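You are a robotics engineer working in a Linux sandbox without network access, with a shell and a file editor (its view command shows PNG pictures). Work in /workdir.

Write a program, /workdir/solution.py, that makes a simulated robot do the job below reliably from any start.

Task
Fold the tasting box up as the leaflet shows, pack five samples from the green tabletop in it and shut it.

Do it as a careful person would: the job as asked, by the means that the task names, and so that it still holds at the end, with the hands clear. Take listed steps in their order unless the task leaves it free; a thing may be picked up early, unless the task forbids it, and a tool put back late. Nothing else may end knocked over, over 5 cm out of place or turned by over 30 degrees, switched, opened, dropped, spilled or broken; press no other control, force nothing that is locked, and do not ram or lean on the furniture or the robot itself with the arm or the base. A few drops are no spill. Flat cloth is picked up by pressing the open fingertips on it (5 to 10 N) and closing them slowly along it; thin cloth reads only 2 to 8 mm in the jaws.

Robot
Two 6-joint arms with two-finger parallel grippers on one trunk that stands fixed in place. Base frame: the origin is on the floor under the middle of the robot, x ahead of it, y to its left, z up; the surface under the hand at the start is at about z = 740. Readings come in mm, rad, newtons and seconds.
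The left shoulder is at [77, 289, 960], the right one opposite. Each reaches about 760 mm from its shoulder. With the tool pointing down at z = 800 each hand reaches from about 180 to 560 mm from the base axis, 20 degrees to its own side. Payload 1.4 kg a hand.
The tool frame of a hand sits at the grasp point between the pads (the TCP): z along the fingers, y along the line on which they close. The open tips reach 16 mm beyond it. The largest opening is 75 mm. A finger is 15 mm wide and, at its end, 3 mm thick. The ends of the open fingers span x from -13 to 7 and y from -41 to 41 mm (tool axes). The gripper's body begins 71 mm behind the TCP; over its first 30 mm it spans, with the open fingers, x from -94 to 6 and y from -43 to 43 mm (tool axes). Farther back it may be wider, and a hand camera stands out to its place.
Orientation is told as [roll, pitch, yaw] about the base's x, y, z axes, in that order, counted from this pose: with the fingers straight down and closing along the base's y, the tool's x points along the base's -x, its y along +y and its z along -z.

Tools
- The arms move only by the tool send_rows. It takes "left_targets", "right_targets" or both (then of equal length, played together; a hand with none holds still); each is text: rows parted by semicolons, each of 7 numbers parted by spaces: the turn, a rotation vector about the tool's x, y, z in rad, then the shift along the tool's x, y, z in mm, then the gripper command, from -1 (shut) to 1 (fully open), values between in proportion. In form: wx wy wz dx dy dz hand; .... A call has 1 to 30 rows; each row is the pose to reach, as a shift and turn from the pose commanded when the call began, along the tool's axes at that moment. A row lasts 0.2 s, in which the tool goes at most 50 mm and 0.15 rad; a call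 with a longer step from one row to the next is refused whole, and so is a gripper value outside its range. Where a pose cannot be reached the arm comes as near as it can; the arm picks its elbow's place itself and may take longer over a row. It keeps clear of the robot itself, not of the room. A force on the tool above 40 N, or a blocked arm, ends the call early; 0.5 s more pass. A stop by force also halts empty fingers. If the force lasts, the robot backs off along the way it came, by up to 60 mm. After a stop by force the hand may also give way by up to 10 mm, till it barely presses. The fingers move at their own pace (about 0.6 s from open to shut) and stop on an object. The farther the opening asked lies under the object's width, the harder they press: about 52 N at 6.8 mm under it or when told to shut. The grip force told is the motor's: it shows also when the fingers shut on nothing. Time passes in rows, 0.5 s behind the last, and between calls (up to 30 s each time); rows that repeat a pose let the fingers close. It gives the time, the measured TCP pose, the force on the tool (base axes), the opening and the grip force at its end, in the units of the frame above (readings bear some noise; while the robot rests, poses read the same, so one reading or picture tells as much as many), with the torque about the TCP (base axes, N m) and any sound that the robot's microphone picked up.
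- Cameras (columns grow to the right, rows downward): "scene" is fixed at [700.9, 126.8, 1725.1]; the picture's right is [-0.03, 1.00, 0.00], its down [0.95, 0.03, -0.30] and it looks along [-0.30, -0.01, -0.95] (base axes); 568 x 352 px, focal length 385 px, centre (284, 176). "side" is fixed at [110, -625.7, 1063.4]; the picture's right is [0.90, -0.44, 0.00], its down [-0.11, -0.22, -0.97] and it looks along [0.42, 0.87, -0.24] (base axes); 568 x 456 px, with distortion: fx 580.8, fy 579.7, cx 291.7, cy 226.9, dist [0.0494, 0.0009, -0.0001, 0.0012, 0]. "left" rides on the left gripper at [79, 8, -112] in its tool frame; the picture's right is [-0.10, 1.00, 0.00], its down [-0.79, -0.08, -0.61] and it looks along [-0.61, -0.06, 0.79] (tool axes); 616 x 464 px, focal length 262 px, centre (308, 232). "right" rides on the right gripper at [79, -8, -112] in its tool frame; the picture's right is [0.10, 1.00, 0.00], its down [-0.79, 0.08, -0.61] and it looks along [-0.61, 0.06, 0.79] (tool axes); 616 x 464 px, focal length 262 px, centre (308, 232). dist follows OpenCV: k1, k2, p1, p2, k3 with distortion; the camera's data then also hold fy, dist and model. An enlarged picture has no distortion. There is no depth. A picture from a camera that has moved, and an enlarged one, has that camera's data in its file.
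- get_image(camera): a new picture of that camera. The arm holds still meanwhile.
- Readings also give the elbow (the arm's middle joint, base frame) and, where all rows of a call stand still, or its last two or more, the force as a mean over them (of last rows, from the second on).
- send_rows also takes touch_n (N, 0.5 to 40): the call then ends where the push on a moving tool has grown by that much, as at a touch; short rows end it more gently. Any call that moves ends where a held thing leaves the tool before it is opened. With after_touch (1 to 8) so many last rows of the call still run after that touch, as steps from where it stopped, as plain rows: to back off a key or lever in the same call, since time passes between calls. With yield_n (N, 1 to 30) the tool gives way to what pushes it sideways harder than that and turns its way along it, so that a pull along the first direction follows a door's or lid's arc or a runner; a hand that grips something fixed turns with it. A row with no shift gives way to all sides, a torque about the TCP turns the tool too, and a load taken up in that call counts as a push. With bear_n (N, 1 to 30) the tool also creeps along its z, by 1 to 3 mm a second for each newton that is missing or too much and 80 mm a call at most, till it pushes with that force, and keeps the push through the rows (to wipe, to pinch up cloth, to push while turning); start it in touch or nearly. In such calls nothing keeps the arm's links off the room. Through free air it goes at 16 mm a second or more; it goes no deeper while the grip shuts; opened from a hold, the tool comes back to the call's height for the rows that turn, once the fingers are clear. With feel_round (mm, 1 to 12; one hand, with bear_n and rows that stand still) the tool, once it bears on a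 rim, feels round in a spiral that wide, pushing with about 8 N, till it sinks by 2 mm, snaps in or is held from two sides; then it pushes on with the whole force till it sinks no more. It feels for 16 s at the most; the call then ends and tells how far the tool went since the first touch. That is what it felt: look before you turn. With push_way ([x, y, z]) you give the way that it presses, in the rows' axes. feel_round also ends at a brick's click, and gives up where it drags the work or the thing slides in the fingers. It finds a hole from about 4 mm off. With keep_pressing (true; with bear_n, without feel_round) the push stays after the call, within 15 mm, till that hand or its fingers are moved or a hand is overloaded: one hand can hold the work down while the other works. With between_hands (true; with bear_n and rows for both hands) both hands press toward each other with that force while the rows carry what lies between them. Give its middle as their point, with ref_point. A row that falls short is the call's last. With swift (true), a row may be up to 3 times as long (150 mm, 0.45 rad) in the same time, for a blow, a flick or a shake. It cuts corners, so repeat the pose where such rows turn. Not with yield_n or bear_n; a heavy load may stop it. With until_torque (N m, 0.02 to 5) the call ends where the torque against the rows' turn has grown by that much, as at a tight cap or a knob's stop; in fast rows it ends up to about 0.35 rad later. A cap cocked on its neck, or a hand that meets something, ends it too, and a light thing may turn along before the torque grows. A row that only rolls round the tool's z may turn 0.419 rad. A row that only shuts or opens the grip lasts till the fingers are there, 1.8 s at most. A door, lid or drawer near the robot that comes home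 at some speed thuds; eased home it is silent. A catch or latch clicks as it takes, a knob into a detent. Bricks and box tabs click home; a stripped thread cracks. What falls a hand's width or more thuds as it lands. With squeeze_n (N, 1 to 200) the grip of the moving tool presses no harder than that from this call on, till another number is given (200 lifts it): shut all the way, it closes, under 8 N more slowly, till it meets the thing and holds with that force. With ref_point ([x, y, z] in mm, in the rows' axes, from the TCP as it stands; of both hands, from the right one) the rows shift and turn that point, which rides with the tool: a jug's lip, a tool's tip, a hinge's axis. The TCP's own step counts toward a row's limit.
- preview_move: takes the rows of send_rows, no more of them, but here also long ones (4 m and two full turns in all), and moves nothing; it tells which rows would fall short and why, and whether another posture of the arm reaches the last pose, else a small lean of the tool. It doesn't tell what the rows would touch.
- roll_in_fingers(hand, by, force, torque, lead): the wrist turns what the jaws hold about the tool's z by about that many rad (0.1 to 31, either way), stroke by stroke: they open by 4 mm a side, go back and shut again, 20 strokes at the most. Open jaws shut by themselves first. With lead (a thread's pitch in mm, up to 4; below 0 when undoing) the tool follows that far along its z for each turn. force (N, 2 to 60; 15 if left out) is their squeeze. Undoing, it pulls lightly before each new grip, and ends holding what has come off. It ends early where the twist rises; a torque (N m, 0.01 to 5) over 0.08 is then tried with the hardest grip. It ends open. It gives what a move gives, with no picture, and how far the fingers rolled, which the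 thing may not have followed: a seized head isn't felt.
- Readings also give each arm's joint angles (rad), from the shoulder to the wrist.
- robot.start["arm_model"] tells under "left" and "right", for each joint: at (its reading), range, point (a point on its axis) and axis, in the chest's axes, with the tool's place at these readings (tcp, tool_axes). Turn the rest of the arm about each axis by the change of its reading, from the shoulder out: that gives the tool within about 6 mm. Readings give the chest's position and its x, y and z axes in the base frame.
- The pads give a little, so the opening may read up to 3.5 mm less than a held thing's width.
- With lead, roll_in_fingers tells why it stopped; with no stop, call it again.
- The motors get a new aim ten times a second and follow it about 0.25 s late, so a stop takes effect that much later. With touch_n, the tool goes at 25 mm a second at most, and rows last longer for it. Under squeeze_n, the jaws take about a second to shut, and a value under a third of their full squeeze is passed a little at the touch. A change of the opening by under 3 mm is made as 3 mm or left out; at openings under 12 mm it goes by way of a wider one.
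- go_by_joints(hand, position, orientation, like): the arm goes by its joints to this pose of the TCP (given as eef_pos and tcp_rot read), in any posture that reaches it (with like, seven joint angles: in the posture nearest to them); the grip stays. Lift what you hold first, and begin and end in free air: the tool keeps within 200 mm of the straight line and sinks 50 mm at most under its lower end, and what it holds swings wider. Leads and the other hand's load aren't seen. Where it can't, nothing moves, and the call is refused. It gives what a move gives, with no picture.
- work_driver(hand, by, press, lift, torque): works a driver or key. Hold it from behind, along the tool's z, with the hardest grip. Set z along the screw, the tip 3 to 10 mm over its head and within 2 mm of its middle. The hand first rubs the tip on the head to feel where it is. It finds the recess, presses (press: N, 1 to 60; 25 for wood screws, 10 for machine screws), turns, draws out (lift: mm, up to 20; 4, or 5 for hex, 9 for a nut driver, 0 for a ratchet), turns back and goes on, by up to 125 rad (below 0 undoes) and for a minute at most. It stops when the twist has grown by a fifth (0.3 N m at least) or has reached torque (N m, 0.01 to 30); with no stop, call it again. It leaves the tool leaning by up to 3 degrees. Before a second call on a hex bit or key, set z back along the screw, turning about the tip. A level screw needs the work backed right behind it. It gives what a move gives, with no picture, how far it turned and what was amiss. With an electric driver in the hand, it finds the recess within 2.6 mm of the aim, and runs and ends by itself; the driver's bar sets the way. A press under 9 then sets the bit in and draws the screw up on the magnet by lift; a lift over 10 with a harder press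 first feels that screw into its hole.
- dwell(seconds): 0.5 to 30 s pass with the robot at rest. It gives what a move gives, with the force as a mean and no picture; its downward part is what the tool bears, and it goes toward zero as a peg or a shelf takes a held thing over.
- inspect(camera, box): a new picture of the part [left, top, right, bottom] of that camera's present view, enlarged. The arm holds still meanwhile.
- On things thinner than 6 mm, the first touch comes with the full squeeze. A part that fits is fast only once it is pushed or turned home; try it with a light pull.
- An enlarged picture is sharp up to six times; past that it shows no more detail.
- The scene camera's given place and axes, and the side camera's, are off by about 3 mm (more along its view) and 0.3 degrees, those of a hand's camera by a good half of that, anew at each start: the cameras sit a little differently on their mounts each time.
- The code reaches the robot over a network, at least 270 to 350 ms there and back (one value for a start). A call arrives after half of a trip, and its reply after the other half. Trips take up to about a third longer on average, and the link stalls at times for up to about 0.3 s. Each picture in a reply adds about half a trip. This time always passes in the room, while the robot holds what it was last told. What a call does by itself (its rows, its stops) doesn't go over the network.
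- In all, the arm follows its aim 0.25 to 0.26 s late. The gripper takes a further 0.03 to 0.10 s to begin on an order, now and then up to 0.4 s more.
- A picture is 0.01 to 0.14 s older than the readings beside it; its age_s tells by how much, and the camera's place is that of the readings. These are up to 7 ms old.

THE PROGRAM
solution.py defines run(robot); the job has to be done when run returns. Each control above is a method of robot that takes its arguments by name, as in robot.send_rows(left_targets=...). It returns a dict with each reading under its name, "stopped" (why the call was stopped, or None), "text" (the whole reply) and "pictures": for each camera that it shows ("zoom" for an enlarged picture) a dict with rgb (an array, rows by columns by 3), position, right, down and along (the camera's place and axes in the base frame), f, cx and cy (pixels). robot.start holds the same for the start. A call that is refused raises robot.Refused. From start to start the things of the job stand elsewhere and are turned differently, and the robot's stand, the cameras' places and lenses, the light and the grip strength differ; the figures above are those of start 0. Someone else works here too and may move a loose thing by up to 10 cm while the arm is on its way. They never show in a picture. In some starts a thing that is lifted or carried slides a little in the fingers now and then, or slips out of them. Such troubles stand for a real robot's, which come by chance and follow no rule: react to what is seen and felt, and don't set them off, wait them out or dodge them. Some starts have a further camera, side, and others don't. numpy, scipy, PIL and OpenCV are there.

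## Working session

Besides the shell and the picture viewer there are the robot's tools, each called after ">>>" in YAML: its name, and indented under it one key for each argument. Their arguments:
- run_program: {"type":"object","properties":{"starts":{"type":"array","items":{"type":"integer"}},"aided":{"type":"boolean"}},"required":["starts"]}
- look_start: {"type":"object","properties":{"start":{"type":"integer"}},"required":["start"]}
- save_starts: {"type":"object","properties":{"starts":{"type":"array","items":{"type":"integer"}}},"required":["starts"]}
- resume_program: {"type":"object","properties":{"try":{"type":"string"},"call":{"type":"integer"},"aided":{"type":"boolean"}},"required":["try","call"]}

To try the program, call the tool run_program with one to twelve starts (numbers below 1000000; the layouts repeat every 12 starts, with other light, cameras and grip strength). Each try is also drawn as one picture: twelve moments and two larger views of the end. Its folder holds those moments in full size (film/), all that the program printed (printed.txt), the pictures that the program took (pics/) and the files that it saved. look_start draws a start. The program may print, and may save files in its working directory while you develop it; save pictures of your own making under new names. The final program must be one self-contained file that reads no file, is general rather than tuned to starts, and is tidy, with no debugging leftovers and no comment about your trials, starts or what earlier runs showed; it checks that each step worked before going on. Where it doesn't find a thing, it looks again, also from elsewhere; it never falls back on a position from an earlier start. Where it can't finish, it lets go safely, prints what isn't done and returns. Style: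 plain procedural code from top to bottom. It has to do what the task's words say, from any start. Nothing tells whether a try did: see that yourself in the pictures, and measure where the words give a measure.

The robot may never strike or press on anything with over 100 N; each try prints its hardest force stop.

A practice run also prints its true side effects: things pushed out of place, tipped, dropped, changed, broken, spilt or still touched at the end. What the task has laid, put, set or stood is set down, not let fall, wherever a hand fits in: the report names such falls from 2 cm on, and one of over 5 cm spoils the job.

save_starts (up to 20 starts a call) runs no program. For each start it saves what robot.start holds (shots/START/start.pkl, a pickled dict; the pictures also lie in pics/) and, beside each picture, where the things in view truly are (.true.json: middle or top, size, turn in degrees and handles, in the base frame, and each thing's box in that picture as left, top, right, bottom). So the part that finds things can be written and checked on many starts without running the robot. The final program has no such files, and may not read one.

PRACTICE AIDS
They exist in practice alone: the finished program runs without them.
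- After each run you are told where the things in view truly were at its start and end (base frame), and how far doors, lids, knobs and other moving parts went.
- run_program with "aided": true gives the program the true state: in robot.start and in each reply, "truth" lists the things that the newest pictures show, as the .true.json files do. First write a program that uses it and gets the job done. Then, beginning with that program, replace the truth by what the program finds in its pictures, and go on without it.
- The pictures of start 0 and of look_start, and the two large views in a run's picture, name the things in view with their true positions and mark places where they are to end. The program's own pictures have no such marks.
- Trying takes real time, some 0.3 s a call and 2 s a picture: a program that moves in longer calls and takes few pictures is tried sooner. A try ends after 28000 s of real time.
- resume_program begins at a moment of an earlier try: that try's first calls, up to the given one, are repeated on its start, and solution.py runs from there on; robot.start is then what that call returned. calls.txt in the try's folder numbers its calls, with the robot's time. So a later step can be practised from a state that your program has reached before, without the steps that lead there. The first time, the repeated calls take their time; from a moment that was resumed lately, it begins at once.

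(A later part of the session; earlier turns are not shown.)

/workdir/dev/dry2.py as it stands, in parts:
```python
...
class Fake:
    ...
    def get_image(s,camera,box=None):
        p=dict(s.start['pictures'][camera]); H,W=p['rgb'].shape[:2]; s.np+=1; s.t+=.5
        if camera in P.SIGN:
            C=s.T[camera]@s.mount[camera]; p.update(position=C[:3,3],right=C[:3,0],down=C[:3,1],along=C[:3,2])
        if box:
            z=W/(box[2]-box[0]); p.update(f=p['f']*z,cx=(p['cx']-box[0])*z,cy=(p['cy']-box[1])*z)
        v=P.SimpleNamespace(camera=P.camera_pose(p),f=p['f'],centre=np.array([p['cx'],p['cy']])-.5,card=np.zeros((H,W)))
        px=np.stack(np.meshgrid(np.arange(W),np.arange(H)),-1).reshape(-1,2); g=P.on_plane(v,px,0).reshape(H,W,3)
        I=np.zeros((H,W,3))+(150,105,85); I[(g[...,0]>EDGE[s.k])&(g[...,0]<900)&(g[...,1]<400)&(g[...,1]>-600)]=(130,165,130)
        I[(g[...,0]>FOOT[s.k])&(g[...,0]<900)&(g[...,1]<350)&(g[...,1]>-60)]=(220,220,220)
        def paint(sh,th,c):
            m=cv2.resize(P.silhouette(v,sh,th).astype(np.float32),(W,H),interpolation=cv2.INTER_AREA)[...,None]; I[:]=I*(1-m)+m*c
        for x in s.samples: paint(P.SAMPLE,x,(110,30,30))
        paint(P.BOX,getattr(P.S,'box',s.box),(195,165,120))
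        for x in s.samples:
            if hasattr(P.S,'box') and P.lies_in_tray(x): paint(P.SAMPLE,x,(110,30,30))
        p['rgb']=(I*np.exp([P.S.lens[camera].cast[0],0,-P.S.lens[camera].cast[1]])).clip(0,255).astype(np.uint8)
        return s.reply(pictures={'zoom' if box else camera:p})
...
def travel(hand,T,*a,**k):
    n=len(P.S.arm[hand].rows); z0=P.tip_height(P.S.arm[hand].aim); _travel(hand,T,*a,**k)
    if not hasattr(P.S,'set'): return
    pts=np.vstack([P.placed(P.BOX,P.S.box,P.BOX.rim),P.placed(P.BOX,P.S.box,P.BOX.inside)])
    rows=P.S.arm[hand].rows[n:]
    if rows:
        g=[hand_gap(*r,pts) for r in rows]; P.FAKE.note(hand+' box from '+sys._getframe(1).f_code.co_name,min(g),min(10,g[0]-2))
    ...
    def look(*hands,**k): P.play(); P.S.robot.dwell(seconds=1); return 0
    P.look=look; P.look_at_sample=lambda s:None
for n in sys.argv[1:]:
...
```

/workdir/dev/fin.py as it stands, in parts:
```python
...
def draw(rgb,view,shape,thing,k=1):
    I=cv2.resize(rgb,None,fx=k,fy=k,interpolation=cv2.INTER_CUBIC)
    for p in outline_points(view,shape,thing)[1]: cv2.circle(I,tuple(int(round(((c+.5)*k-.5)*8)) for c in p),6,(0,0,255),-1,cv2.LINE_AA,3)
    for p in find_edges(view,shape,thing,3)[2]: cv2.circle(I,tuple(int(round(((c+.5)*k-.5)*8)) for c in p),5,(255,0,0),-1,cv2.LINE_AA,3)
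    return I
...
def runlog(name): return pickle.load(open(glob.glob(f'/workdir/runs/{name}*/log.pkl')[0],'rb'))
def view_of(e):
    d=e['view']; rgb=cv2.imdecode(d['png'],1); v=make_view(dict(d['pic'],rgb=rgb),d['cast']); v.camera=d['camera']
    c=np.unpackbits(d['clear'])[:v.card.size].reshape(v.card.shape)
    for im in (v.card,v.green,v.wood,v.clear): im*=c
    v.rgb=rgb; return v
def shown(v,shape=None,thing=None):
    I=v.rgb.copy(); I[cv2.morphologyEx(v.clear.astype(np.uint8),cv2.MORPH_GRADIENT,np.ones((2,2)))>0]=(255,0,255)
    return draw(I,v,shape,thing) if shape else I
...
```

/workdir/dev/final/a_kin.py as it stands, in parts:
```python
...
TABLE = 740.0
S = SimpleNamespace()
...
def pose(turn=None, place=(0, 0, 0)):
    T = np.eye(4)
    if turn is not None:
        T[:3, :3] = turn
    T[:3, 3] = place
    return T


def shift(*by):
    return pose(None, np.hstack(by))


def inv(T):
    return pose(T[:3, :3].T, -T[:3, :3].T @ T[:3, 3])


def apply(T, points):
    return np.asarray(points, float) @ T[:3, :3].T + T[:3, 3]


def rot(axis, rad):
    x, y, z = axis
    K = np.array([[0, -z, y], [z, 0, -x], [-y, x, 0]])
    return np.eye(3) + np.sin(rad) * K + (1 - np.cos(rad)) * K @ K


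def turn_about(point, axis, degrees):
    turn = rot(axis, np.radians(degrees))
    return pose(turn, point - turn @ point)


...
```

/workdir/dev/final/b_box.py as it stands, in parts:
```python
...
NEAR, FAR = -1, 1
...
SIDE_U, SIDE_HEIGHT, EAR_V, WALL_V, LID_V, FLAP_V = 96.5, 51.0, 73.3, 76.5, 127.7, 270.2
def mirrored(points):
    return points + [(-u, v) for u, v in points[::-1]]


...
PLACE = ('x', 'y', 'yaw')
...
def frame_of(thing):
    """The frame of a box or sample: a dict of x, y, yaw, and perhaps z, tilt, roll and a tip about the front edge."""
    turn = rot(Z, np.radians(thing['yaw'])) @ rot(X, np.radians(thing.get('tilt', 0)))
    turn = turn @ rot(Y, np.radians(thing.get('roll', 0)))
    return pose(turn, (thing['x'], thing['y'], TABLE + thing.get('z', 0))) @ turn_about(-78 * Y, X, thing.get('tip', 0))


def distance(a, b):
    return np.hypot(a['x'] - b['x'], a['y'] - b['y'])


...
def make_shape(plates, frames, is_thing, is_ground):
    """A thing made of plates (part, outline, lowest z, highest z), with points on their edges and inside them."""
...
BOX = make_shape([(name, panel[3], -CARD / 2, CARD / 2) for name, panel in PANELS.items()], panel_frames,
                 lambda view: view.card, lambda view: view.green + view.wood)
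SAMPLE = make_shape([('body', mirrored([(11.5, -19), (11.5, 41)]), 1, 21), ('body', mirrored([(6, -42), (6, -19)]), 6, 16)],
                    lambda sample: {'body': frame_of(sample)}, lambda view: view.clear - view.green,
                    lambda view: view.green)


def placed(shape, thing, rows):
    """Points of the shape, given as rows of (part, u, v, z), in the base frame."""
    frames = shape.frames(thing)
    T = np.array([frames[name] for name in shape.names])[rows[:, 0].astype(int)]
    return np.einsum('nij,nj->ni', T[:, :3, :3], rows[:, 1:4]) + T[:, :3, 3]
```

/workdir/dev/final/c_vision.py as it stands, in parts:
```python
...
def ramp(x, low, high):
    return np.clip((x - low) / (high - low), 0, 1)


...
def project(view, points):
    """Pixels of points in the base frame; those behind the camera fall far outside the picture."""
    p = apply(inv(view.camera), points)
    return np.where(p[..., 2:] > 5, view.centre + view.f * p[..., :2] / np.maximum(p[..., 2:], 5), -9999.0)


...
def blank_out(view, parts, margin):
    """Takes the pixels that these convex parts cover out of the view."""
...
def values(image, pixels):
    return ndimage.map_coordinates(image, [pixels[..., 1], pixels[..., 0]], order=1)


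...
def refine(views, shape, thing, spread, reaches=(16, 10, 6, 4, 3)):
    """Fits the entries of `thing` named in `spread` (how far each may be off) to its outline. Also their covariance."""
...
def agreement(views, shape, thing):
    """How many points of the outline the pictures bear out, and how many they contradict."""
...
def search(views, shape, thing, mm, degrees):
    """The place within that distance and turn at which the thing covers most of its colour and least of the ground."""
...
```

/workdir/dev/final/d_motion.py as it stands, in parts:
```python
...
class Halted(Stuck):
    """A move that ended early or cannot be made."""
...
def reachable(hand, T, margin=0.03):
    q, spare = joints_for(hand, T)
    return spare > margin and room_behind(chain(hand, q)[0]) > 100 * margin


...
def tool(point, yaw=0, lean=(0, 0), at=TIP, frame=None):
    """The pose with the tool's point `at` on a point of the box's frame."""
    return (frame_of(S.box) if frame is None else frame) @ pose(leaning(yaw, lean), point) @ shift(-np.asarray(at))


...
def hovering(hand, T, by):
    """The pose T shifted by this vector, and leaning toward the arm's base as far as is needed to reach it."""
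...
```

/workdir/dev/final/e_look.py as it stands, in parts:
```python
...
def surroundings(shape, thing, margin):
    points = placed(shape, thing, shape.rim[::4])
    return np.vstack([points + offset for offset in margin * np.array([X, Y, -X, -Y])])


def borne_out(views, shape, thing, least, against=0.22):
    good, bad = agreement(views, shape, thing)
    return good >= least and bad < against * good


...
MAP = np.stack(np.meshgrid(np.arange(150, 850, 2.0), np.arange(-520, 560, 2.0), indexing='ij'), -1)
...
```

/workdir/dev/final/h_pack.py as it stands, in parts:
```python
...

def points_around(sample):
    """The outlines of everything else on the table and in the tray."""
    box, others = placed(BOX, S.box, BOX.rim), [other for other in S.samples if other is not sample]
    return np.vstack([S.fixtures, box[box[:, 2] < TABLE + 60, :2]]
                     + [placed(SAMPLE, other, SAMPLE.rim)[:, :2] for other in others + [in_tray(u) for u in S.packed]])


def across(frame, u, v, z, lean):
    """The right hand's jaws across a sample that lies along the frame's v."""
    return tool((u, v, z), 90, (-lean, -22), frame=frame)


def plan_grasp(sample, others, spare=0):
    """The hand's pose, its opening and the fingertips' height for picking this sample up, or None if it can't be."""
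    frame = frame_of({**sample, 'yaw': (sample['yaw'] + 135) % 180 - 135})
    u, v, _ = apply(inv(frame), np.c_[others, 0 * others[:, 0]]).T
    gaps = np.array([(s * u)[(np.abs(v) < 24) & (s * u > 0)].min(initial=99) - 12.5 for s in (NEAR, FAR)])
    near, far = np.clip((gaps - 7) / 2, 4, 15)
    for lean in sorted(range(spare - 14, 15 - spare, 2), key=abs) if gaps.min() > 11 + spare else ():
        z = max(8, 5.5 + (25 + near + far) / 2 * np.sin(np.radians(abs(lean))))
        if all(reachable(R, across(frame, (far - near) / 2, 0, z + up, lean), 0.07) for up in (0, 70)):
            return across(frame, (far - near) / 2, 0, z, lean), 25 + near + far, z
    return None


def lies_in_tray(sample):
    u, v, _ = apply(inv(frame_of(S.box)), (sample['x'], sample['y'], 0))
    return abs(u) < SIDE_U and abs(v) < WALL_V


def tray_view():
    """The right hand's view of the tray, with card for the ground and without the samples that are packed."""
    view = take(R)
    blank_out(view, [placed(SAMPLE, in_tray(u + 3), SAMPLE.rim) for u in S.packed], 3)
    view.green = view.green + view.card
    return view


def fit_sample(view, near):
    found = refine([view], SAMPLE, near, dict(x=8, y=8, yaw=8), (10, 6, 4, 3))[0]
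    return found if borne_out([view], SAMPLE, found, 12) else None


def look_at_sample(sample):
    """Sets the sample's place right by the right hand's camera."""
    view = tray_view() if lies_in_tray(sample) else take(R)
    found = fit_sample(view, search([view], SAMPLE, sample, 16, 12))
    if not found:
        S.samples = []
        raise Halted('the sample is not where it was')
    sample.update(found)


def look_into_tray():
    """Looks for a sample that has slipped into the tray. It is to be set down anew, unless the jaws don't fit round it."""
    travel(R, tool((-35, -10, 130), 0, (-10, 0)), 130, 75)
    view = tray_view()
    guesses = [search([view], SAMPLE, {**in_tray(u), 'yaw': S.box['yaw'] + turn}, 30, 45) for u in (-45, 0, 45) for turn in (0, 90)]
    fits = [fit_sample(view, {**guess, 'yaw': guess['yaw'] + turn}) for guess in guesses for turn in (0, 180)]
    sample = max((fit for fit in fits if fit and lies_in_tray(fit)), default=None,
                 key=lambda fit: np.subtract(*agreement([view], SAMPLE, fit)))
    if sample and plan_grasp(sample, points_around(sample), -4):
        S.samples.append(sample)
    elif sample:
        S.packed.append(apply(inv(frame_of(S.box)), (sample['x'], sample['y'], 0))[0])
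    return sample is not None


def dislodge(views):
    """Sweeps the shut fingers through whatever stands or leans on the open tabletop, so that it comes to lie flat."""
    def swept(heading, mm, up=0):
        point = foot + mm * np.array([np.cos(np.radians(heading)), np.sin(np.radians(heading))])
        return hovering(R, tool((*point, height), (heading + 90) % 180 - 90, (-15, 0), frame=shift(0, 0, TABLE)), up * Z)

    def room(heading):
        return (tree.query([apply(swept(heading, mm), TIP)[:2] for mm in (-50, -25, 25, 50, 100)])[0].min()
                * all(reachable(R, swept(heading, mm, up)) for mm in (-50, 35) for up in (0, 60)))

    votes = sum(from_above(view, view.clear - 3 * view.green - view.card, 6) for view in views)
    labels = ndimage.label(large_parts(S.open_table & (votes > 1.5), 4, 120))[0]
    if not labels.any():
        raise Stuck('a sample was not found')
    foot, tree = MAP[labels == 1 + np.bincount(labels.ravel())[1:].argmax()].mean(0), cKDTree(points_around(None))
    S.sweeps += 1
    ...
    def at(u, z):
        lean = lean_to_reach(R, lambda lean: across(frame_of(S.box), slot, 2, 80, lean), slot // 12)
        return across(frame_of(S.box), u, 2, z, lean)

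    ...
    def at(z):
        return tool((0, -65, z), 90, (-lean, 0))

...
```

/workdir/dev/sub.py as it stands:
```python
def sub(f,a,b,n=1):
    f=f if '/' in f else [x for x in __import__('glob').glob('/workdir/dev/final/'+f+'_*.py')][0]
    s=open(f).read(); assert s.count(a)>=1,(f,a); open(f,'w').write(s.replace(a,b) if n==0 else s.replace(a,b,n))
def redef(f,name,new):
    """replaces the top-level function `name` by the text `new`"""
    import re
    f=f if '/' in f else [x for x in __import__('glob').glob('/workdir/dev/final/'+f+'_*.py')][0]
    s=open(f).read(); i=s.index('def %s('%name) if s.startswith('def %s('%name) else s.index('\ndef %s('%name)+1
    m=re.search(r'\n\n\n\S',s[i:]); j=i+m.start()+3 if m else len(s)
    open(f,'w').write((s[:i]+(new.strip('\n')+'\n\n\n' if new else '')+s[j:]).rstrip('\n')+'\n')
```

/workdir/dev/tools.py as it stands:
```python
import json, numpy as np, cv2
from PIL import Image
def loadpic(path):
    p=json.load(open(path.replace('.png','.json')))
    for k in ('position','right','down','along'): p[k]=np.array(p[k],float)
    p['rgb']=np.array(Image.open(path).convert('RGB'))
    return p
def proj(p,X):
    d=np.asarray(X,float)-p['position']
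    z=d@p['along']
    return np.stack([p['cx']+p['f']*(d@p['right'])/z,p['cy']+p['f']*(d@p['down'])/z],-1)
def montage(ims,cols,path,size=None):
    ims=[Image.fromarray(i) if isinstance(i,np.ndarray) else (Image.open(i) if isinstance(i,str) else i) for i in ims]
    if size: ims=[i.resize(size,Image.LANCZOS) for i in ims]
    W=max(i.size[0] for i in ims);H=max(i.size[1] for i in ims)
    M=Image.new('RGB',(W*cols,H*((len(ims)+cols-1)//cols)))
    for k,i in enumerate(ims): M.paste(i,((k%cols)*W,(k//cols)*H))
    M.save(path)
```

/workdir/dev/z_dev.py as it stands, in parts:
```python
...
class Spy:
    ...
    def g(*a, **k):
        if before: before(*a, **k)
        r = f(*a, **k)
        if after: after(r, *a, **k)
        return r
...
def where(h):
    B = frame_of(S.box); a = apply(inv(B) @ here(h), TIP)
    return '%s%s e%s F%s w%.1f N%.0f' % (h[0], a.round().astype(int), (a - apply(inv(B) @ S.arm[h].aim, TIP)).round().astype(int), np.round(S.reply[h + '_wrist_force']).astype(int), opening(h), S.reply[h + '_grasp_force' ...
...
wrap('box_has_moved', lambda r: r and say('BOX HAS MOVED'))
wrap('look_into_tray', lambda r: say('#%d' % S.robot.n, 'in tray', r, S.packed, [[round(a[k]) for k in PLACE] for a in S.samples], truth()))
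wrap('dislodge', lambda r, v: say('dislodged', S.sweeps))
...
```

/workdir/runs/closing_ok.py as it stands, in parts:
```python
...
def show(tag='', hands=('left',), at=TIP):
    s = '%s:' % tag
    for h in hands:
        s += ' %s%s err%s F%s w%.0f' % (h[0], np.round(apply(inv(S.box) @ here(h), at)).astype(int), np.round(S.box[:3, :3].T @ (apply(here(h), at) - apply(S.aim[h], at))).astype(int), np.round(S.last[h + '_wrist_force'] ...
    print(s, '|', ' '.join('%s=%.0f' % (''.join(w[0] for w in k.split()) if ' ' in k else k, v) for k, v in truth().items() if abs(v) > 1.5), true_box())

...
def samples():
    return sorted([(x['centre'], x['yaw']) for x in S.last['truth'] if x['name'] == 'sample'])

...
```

View /tmp/m.png

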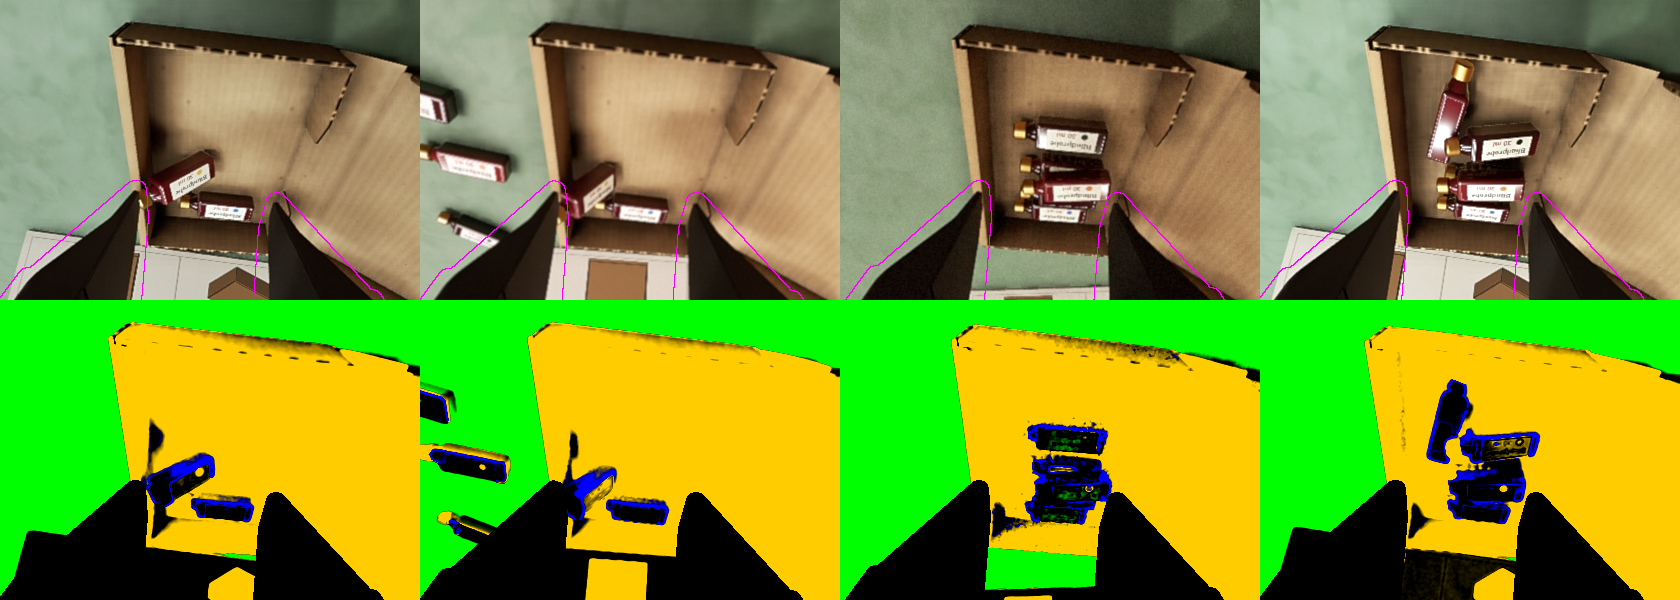

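```bash
cd /workdir; cat > /tmp/e.py <<'E'
exec(open('/workdir/dev/sub.py').read())
redef('h','in_tray','''
def packed_samples():
    """The samples in the tray, whose places are kept in the box's frame, in the base frame."""
    return [{**place, **dict(zip('xy', apply(frame_of(S.box), (place['x'], place['y'], 0)))), 'yaw': place['yaw'] + S.box['yaw']}
            for place in S.packed]


def in_box_frame(sample):
    u, v, _ = apply(inv(frame_of(S.box)), (sample['x'], sample['y'], 0))
    return {**sample, 'x': u, 'y': v, 'yaw': sample['yaw'] - S.box['yaw']}
''')
redef('h','points_around','''
def points_around(sample):
    """The outlines of everything else on the table and in the tray that is in the way of fingers at this sample."""
    others = [other for other in S.samples + packed_samples() if other is not sample]
    points = np.vstack([placed(BOX, S.box, BOX.rim)] + [placed(SAMPLE, other, SAMPLE.rim) for other in others])
    heights = points[:, 2] - TABLE - sample.get('z', 0)
    return np.vstack([S.fixtures, points[(heights > 0) & (heights < 60), :2]])
''')
redef('h','plan_grasp','''
def plan_grasp(sample, others, spare=0):
    """The hand's pose, its opening and the fingertips' height for picking this sample up, or None if it can't be.
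    A sample that leans is taken nearer its lower end, with the hand tilted along with it as far as can be."""
    yaw = (sample['yaw'] + 135) % 180 - 135
    tilt = sample.get('tilt', 0) * np.cos(np.radians(sample['yaw'] - yaw))
    middle = apply(frame_of({**sample, 'yaw': yaw, 'tilt': tilt}), (0, -np.clip(tilt / 3, -10, 10), 11))
    frame = pose(rot(Z, np.radians(yaw)), middle - 11 * Z)
    u, v, _ = apply(inv(frame), np.c_[others, 0 * others[:, 0]]).T
    gaps = np.array([(s * u)[(np.abs(v) < 24 - abs(tilt) / 5) & (s * u > 0)].min(initial=99) - 12.5 for s in (NEAR, FAR)])
    near, far = np.clip((gaps - 7) / 2, 4, 15)
    for pitch in np.r_[np.arange(min(tilt, 0), -5, 10), 0] if gaps.min() > 11 + spare else ():
        for lean in sorted(range(spare - 14, 15 - spare, 2), key=abs):
            z = max(8, 5.5 + (25 + near + far) / 2 * np.sin(np.radians(abs(lean))))
            T = across(frame @ turn_about(11 * Z, X, pitch), (far - near) / 2, 0, z, lean)
            if all(reachable(R, shift(0, 0, up) @ T, 0.07) for up in (0, 70)):
                return T, 25 + near + far, z
    return None
''')
redef('h','lies_in_tray','')
redef('h','tray_view','''
def view_at_box(camera):
    """A view of the tray with card for the ground, and without the samples that are packed."""
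    view = take(camera, surroundings(BOX, S.box, 40) if camera == 'scene' else None)
    blank_out(view, [placed(SAMPLE, sample, SAMPLE.rim) for sample in packed_samples()], 3)
    depth = np.linalg.norm(view.colours, axis=2)
    view.green = view.green + view.card * ramp(depth * view.card.sum() / (1 + (depth * view.card).sum()), 0.45, 0.65)
    return view
''')
redef('h','fit_sample','''
def fit_sample(views, near):
    spread = dict(x=8, y=8, yaw=8, **(dict(z=4, tilt=8) if 'z' in near else {}))
    found = refine(views, SAMPLE, near, spread, (10, 6, 4, 3))[0]
    return found if borne_out(views, SAMPLE, found, 12 * len(views), 0.3) else None
''')
redef('h','look_at_sample','''
def look_at_sample(sample):
    """Sets the sample's place right by the right hand's camera."""
    views = [view_at_box(R) if 'z' in sample else take(R)]
    found = fit_sample(views, search(views, SAMPLE, sample, 16, 12))
    if not found:
        S.samples = []
        raise Halted('the sample is not where it was')
    sample.update(found)


def resting_places():
    """The ways in which a sample can lie in, on or against the box, as rows of x, y, z of its middle, yaw and tilt."""
    points = np.vstack([placed(BOX, S.box, rows) for rows in (BOX.rim, BOX.inside)]
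                       + [placed(SAMPLE, sample, SAMPLE.rim) for sample in packed_samples()])
    heights = np.zeros(MAP.shape[:2])
    np.maximum.at(heights, tuple(np.clip((points[:, :2] - MAP[0, 0]) / 2, 0, np.array(heights.shape) - 1).astype(int).T),
                  points[:, 2] - TABLE)
    heights = ndimage.maximum_filter(heights, 7)
    grid = np.stack(np.meshgrid(np.arange(-138, 139, 6), np.arange(-120, 121, 6), [0]), -1).reshape(-1, 3)
    middles, tilts, along, rows = apply(frame_of(S.box), grid)[:, :2], np.radians(np.arange(-60, 61, 6)), np.arange(-35, 36, 7), []
    for yaw in np.radians(np.arange(0, 180, 15)):
        spots = middles[:, None, None] + np.outer(np.cos(tilts), along)[..., None] * (-np.sin(yaw), np.cos(yaw))
        under = values(heights, ((spots - MAP[0, 0]) / 2)[..., ::-1])
        z = (under - np.outer(np.sin(tilts), along)).max(2) + 11 - 4 * np.abs(np.sin(tilts))
        for k in (z + 60 * (np.abs(tilts) < 0.6)).argmin(1), z.argmin(1):
            rows.append(np.c_[middles, TABLE + z[np.arange(len(k)), k], np.full(len(k), yaw), tilts[k]])
    return np.vstack(rows)


def spot_stray(views):
    """The sample that these views show in, on or against the box besides those that are packed, if any."""
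    places = resting_places()
    turns = Rotation.from_euler('ZX', places[:, 3:]).as_matrix()
    probes = np.array([(u, v, 0) for u in (-26, -6, 6, 26) for v in range(-30, 31, 15)], float)
    points = places[:, None, :3] + probes @ turns.transpose(0, 2, 1)
    score = sum(values(SAMPLE.is_thing(view) - SAMPLE.is_ground(view), project(view, points)) for view in views)
    score, fits = score @ np.where(np.abs(probes[:, 0]) < 10, 1, -0.4), []
    for _ in range(4):
        k = score.argmax()
        middle, (yaw, tilt) = places[k, :3], np.degrees(places[k, 3:])
        score[np.linalg.norm(places[:, :3] - middle, axis=1) < 12] = -99
        for s, toward_cap in ((1, 0), (1, 10), (-1, 0), (-1, 10)):
            x, y, z = middle - turns[k] @ (0, s * toward_cap, 11)
            fits.append(fit_sample(views, dict(x=x, y=y, z=z - TABLE, yaw=yaw + 90 - 90 * s, tilt=s * tilt)))
    return max(filter(None, fits), key=lambda fit: np.subtract(*agreement(views, SAMPLE, fit)), default=None)
''')
redef('h','look_into_tray','''
def look_into_tray():
    """Looks for a sample that has slipped at the box. It is to be set down anew, unless it lies in it too close for the jaws."""
    views = [view_at_box('scene')]
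    for spot in ((-35, -10, 130), (5, -45, 140)):
        travel(R, hovering(R, tool(spot, 0, (-8, 0)), 0 * Z), 130, 75)
        views.append(view_at_box(R))
    sample = spot_stray(views)
    if sample and all(distance(sample, other) > 23 for other in S.samples):
        u, v, z = np.abs(placed(SAMPLE, in_box_frame(sample), SAMPLE.rim)).max(0)
        if u < SIDE_U + 3 and v < WALL_V + 15 and z < TABLE + 55 and not plan_grasp(sample, points_around(sample), -4):
            S.packed.append(in_box_frame(sample))
        else:
            S.samples.append(sample)
        return True
    return False
''')
E
python3 /tmp/e.py; cat > /tmp/b.py <<'E'
exec(open('/workdir/dev/fin.py').read())
T=[]
for s,n,pk in (('28',375,[62]),('35',335,[62]),('25',388,[62]),('27',365,[62]),('30',381,[62]),('29',317,[62]),('25',471,[62,33,4,-25]),('28',434,[62,33,4,-25])):
    d=runlog('062_start'+s); g=d['log']; st=[c for c in d['snap'] if c['tag']=='pack_samples'][0]; vars(S).update(st['state'])
    i=[k for k,e in enumerate(g) if e['n']==n][0]
    es=[e for e in g[:i+1] if 'view' in e and 'box' in e][-1:]+([g[i]] if g[i]['view']['cam']=='right' else [])
    S.box=es[0]['box']; S.packed=[dict(x=u+2,y=2,z=3,yaw=0) for u in pk]; S.samples=[]
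    V=[]
    for e in es:
        take=lambda *a: view_of(e)
        V.append(view_at_box(e['view']['cam']))
    t0=time.time(); f=spot_stray(V)
    t=next(x['r']['truth'] for x in g[i::-1] if x['r'].get('truth'))
    pl=f and plan_grasp(f,points_around(f),-4)
    print(s,n,[e['n'] for e in es],f and ({k:round(x) for k,x in f.items()},apply(frame_of(f),(0,0,11)).round(),agreement(V,SAMPLE,f)),pl and (pl[0][:3,2],round(pl[1])),[(*[int(c) for c in x['centre']],int(x['yaw'])) for x in t if x['name']=='sample' and x['centre'][2]>752][1:],round(time.time()-t0))
    v=V[-1]; I=shown(v,SAMPLE if f else None,f); c=project(v,apply(frame_of(S.box),np.array([[0,-10,20.]])))[0]
    T.append(np.vstack([cv2.getRectSubPix(J,(340,240),tuple(map(float,c))) for J in (I,(np.dstack([v.clear-v.green,v.green,0*v.green]).clip(0,1)*255).astype(np.uint8))]))
cv2.imwrite('/tmp/m.png',np.vstack([np.hstack(T[:4]),np.hstack(T[4:])])[...,::-1])
E
python3 /tmp/b.py
```

```text
28 375 [360, 375] ({'x': 432, 'y': 34, 'z': 33, 'yaw': 310, 'tilt': -57}, array([439.,  40., 779.]), (42, 1)) (array([ 0.2 ,  0.17, -0.96]), 44) [(436, 51, 779, -80)] 1
35 335 [320, 335] None None [(444, 35, 784, -89)] 1
25 388 [387] ({'x': 426, 'y': 81, 'z': 20, 'yaw': -7, 'tilt': -35}, array([427.,  87., 769.]), (37, 0)) (array([ 0.18,  0.1 , -0.98]), 53) [(425, 85, 754, -98)] 1
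27 365 [364] None None [(436, 105, 754, 89)] 1
30 381 [380] None None [(441, 62, 780, -84)] 1
29 317 [316] ({'x': 434, 'y': 90, 'z': 20, 'yaw': 186, 'tilt': 44}, array([433.,  98., 768.]), (32, 3)) (array([ 0.19,  0.16, -0.97]), 50) [(438, 83, 754, -81)] 1
25 471 [456, 471] None None [(430, 86, 754, -91), (460, 88, 755, -88), (434, 92, 776, -81), (393, 80, 754, -89)] 1
28 434 [419, 434] None None [(383, 46, 755, 168), (446, 87, 754, -94), (439, 81, 776, -83), (399, 85, 766, -87)] 1
```

View /tmp/m.png

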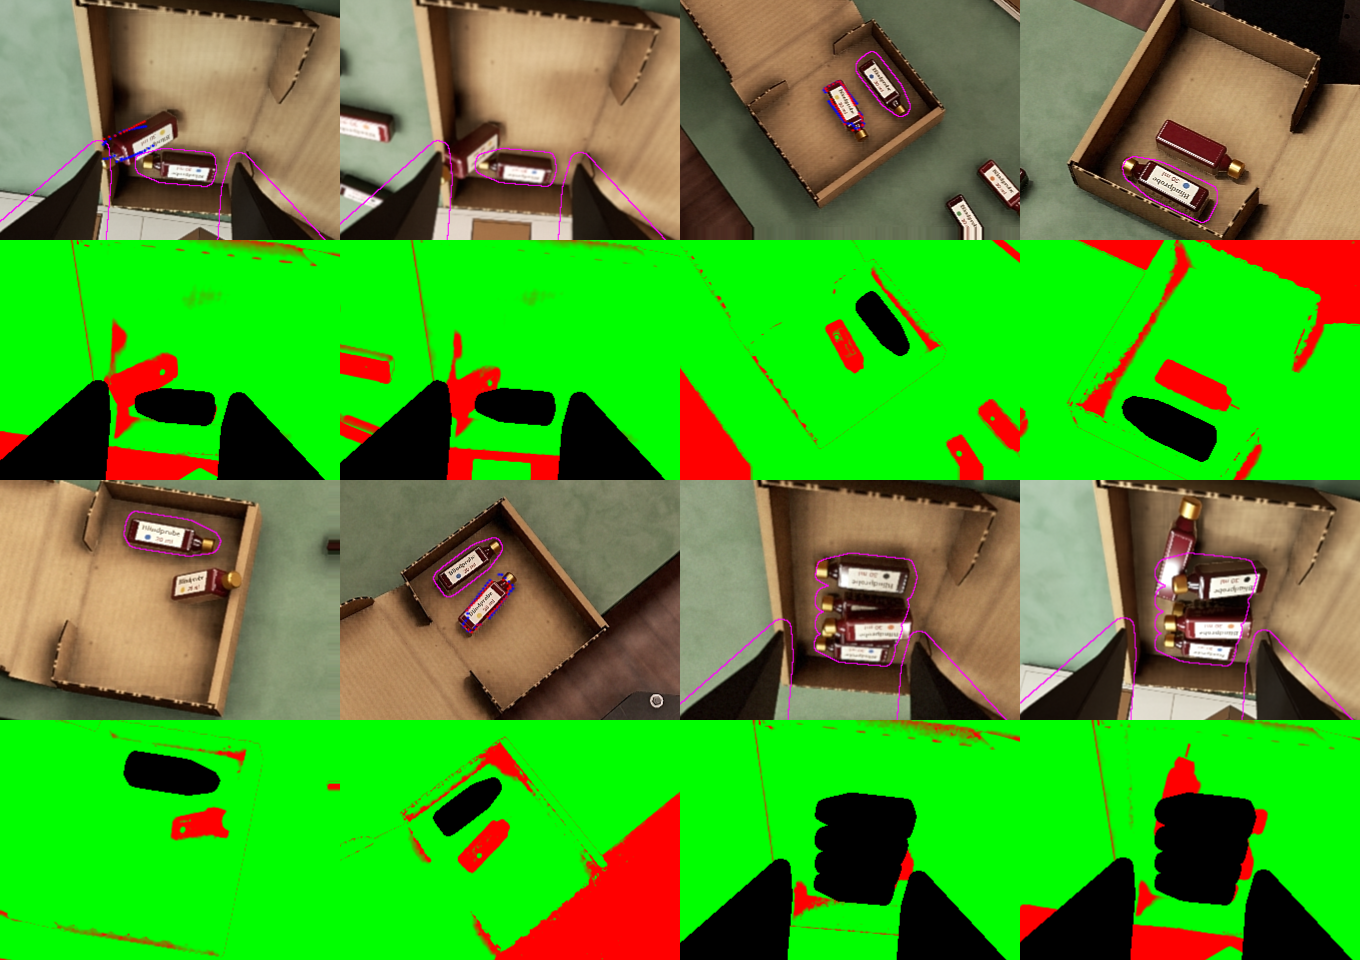

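```bash
cd /workdir; cat > /tmp/e.py <<'E'
exec(open('/workdir/dev/sub.py').read())
sub('b','''SAMPLE = make_shape([('body', mirrored([(11.5, -19), (11.5, 41)]), 1, 21), ('body', mirrored([(6, -42), (6, -19)]), 6, 16)],
                    lambda sample: {'body': frame_of(sample)}, lambda view: view.clear - view.green,
                    lambda view: view.green)
''','''# A sample, and its glass alone: against card the golden cap doesn't show.
SAMPLE, GLASS = (make_shape([('body', mirrored([(11.5, -19), (11.5, 41)]), 1, 21), ('body', mirrored([(6, end), (6, -19)]), 6, 16)],
                            lambda sample: {'body': frame_of(sample)}, lambda view: view.clear - view.green,
                            lambda view: view.green) for end in (-42, -29))
''')
redef('h','view_at_box','''
def view_at_box(camera):
    """A view without the packed samples, in which all is ground but red glass and pale labels."""
    view = take(camera, surroundings(BOX, S.box, 40) if camera == 'scene' else None)
    blank_out(view, [placed(SAMPLE, sample, SAMPLE.rim) for sample in packed_samples()], 3)
    red, yellow = view.colours[..., 0], view.colours[..., 1]
    depth = np.hypot(red, yellow) * view.card.sum() / (1 + (np.hypot(red, yellow) * view.card).sum())
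    view.green = np.maximum(view.green, view.clear * ramp(yellow - 0.6 * red, -0.03, 0.05) * ramp(depth, 0.4, 0.6))
    return view
''')
redef('h','fit_sample','''
def fit_sample(views, shape, near):
    found = refine(views, shape, near, dict(x=8, y=8, yaw=8, **(dict(z=1.5, tilt=4) if 'z' in near else {})), (10, 6, 4, 3))[0]
    return found if borne_out(views, shape, found, 12) else None
''')
sub('h','''    views = [view_at_box(R) if 'z' in sample else take(R)]
    found = fit_sample(views, search(views, SAMPLE, sample, 16, 12))
''','''    view, shape = (view_at_box(R), GLASS) if 'z' in sample else (take(R), SAMPLE)
    found = fit_sample([view], shape, search([view], shape, sample, 16, 12))
''')
sub('h','''        for k in (z + 60 * (np.abs(tilts) < 0.6)).argmin(1), z.argmin(1):
            rows.append(np.c_[middles, TABLE + z[np.arange(len(k)), k], np.full(len(k), yaw), tilts[k]])
''','''        rows.append(np.c_[middles, TABLE + z.min(1), np.full(len(z), yaw), tilts[z.argmin(1)]])
''')
redef('h','spot_stray','''
def spot_stray(views):
    """The sample that these views show in, on or against the box besides those that are packed, if any."""
    places, fits = resting_places(), []
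    turns = Rotation.from_euler('ZX', places[:, 3:]).as_matrix()
    probes = np.array([(u, v, 0) for u in (-24, -6, 6, 24) for v in range(-24, 25, 12)], float)
    points = places[:, None, :3] + probes @ turns.transpose(0, 2, 1)
    lines = sum(values(view.clear - 2 * view.green, project(view, points)) for view in views).reshape(-1, 4, 5).sum(2)
    score = lines[:, 1] + lines[:, 2] - lines[:, ::3].max(1)
    for _ in range(6):
        k = score.argmax()
        middle, (yaw, tilt) = places[k, :3], np.degrees(places[k, 3:])
        score[(np.linalg.norm(places[:, :3] - middle, axis=1) < 14) & (np.abs(turns[:, :, 1] @ turns[k, :, 1]) > 0.9)] = -99
        for s in (1, -1):
            x, y, z = middle - turns[k] @ (0, 6 * s, 11)
            fits.append(fit_sample(views, GLASS, dict(x=x, y=y, z=z - TABLE, yaw=yaw + 90 - 90 * s, tilt=s * tilt)))
    return max(filter(None, fits), key=lambda fit: np.dot(agreement(views, GLASS, fit), (1, -2)), default=None)
''')
E
python3 /tmp/e.py; sed -i 's/agreement(V,SAMPLE,f)/agreement(V,GLASS,f)/; s/shown(v,SAMPLE/shown(v,GLASS/' /tmp/b.py; python3 /tmp/b.py
```

```text
28 375 [360, 375] None None [(436, 51, 779, -80)] 1
35 335 [320, 335] None None [(444, 35, 784, -89)] 1
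25 388 [387] ({'x': 426, 'y': 83, 'z': 1, 'yaw': 351, 'tilt': 0}, array([426.,  83., 752.]), (36, 3)) (array([ 0.06,  0.37, -0.93]), 53) [(425, 85, 754, -98)] 0
27 365 [364] None None [(436, 105, 754, 89)] 0
30 381 [380] None None [(441, 62, 780, -84)] 0
29 317 [316] ({'x': 437, 'y': 89, 'z': 0, 'yaw': 6, 'tilt': -1}, array([437.,  89., 751.]), (43, 0)) (array([-0.04,  0.37, -0.93]), 47) [(438, 83, 754, -81)] 0
25 471 [456, 471] None None [(430, 86, 754, -91), (460, 88, 755, -88), (434, 92, 776, -81), (393, 80, 754, -89)] 1
28 434 [419, 434] ({'x': 389, 'y': 53, 'z': 17, 'yaw': 282, 'tilt': 36}, array([383.,  52., 766.]), (28, 5)) None [(383, 46, 755, 168), (446, 87, 754, -94), (439, 81, 776, -83), (399, 85, 766, -87)] 1
```

View /tmp/m.png

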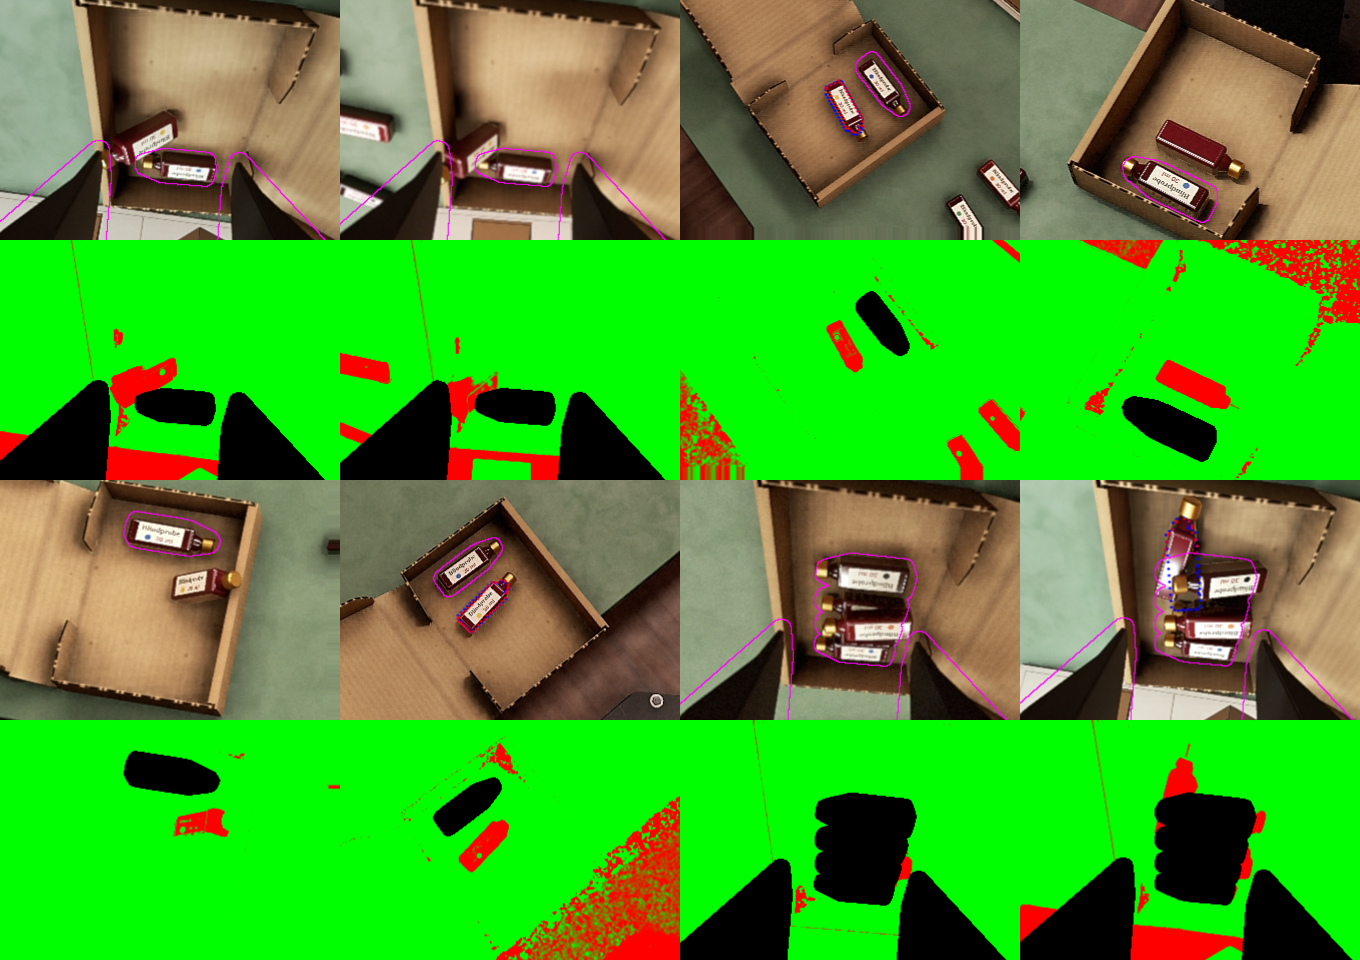

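```bash
cd /workdir; cat > /tmp/c2.py <<'E'
exec(open('/workdir/dev/fin.py').read())
def fit_sample(views, shape, near):
    found = refine(views, shape, near, dict(x=8, y=8, yaw=8, **(dict(z=1.5, tilt=4) if 'z' in near else {})), (10, 6, 4, 3))[0]
    print('   ',[round(near[k]) for k in near],[round(found[k]) for k in near],[agreement([v],shape,found) for v in views])
for s,n,pk in (('28',375,[62]),('27',365,[62]),('30',381,[62])):
    d=runlog('062_start'+s); g=d['log']; st=[c for c in d['snap'] if c['tag']=='pack_samples'][0]; vars(S).update(st['state'])
    i=[k for k,e in enumerate(g) if e['n']==n][0]
    es=[e for e in g[:i+1] if 'view' in e and 'box' in e][-1:]+([g[i]] if g[i]['view']['cam']=='right' else [])
    S.box=es[0]['box']; S.packed=[dict(x=u+2,y=2,z=3,yaw=0) for u in pk]; S.samples=[]
    V=[]
    for e in es:
        take=lambda *a: view_of(e)
        V.append(view_at_box(e['view']['cam']))
    print(s,[round(S.box[k]) for k in PLACE]); spot_stray(V)
E
python3 /tmp/c2.py
```

```text
28 [421, 88, 0]
    [441, 49, 13, 15, -18] [447, 48, 14, 12, -17] [(10, 22), (15, 11)]
    [438, 60, 10, 195, 18] [441, 56, 10, 202, 19] [(13, 21), (18, 8)]
    [439, 33, 34, 0, -54] [435, 40, 34, 3, -53] [(19, 13), (16, 6)]
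    [439, 40, 25, 180, 54] [437, 42, 25, 181, 54] [(16, 15), (9, 8)]
    [449, 59, 2, 45, 0] [451, 49, 2, 40, 1] [(11, 25), (12, 9)]
    [441, 68, 2, 225, 0] [444, 60, 2, 217, -2] [(18, 20), (15, 6)]
    [445, 51, 14, 150, 30] [445, 59, 14, 156, 32] [(12, 20), (10, 9)]
    [439, 42, 20, 330, -30] [441, 46, 20, 336, -32] [(11, 18), (10, 6)]
    [436, 37, 24, 135, 48] [438, 42, 24, 137, 51] [(16, 17), (13, 3)]
    [430, 31, 33, 315, -48] [433, 36, 33, 316, -50] [(12, 19), (15, 2)]
    [461, 47, 2, 45, 0] [454, 46, 1, 41, 0] [(11, 23), (15, 8)]
    [452, 56, 2, 225, 0] [446, 57, 1, 217, -1] [(15, 19), (15, 5)]
27 [420, 94, 0]
    [438, 81, 0, 0, 0] [441, 90, 0, -1, 0] [(17, 15)]
    [438, 93, 0, 180, 0] [433, 103, 0, 177, 1] [(19, 15)]
    [370, 10, 42, 120, -60] [370, 10, 42, 120, -60] [(1, 1)]
    [365, 7, 32, 300, 60] [363, 6, 32, 300, 60] [(1, 0)]
    [372, 21, 61, 150, -60] [368, 18, 61, 150, -59] [(8, 7)]
    [369, 16, 51, 330, 60] [365, 13, 51, 330, 59] [(10, 7)]
    [322, 47, 53, 120, -60] [323, 47, 53, 120, -60] [(3, 1)]
    [317, 44, 43, 300, 60] [318, 44, 43, 300, 60] [(3, 1)]
    [337, 206, 59, 105, -60] [340, 206, 59, 105, -61] [(2, 0)]
    [331, 204, 48, 285, 60] [335, 205, 48, 285, 60] [(4, 2)]
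    [438, 99, 0, 0, 0] [438, 94, 0, -8, -1] [(17, 16)]
    [438, 111, 0, 180, 0] [442, 108, 0, 179, 0] [(18, 16)]
30 [419, 106, 1]
    [438, 52, 34, 0, -54] [432, 55, 34, -1, -54] [(18, 14)]
    [438, 59, 25, 180, 54] [434, 57, 25, 179, 54] [(18, 15)]
    [441, 47, 32, 150, 60] [440, 48, 32, 150, 61] [(15, 18)]
    [438, 42, 43, 330, -60] [436, 41, 43, 330, -61] [(15, 18)]
    [429, 55, 25, 135, 54] [431, 56, 25, 134, 54] [(14, 22)]
    [424, 50, 34, 315, -54] [425, 51, 34, 315, -54] [(14, 24)]
    [438, 66, 20, 0, -30] [442, 71, 20, 4, -31] [(12, 20)]
    [438, 76, 14, 180, 30] [441, 83, 14, 182, 31] [(13, 21)]
    [431, 40, 45, 165, 60] [431, 41, 45, 166, 60] [(11, 21)]
    [429, 34, 55, 345, -60] [428, 42, 55, 348, -62] [(14, 16)]
    [445, 77, 1, 15, 0] [445, 82, 1, 15, 0] [(11, 23)]
    [442, 89, 1, 195, 0] [442, 93, 1, 193, 0] [(12, 22)]
```

```bash
cd /workdir; cat >> /tmp/c2.py <<'E'
    f={'28':dict(x=435,y=40,z=34,yaw=3,tilt=-53),'27':dict(x=433,y=103,z=0,yaw=177,tilt=1),'30':dict(x=432,y=55,z=34,yaw=-1,tilt=-54)}[s]
    T=globals().get('T',[])
    for v in V:
        c=project(v,np.array([[f['x'],f['y'],765.]]))[0]*3
        M=(np.dstack([v.clear-v.green,v.green,0*v.green]).clip(0,1)*160).astype(np.uint8)
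        T.append(np.vstack([cv2.getRectSubPix(draw(J,v,GLASS,f,3),(400,340),tuple(map(float,c))) for J in (v.rgb,M)]))
cv2.imwrite('/tmp/m.png',np.hstack(T)[...,::-1])
E
python3 /tmp/c2.py >/dev/null
```

```text
(no output)
```

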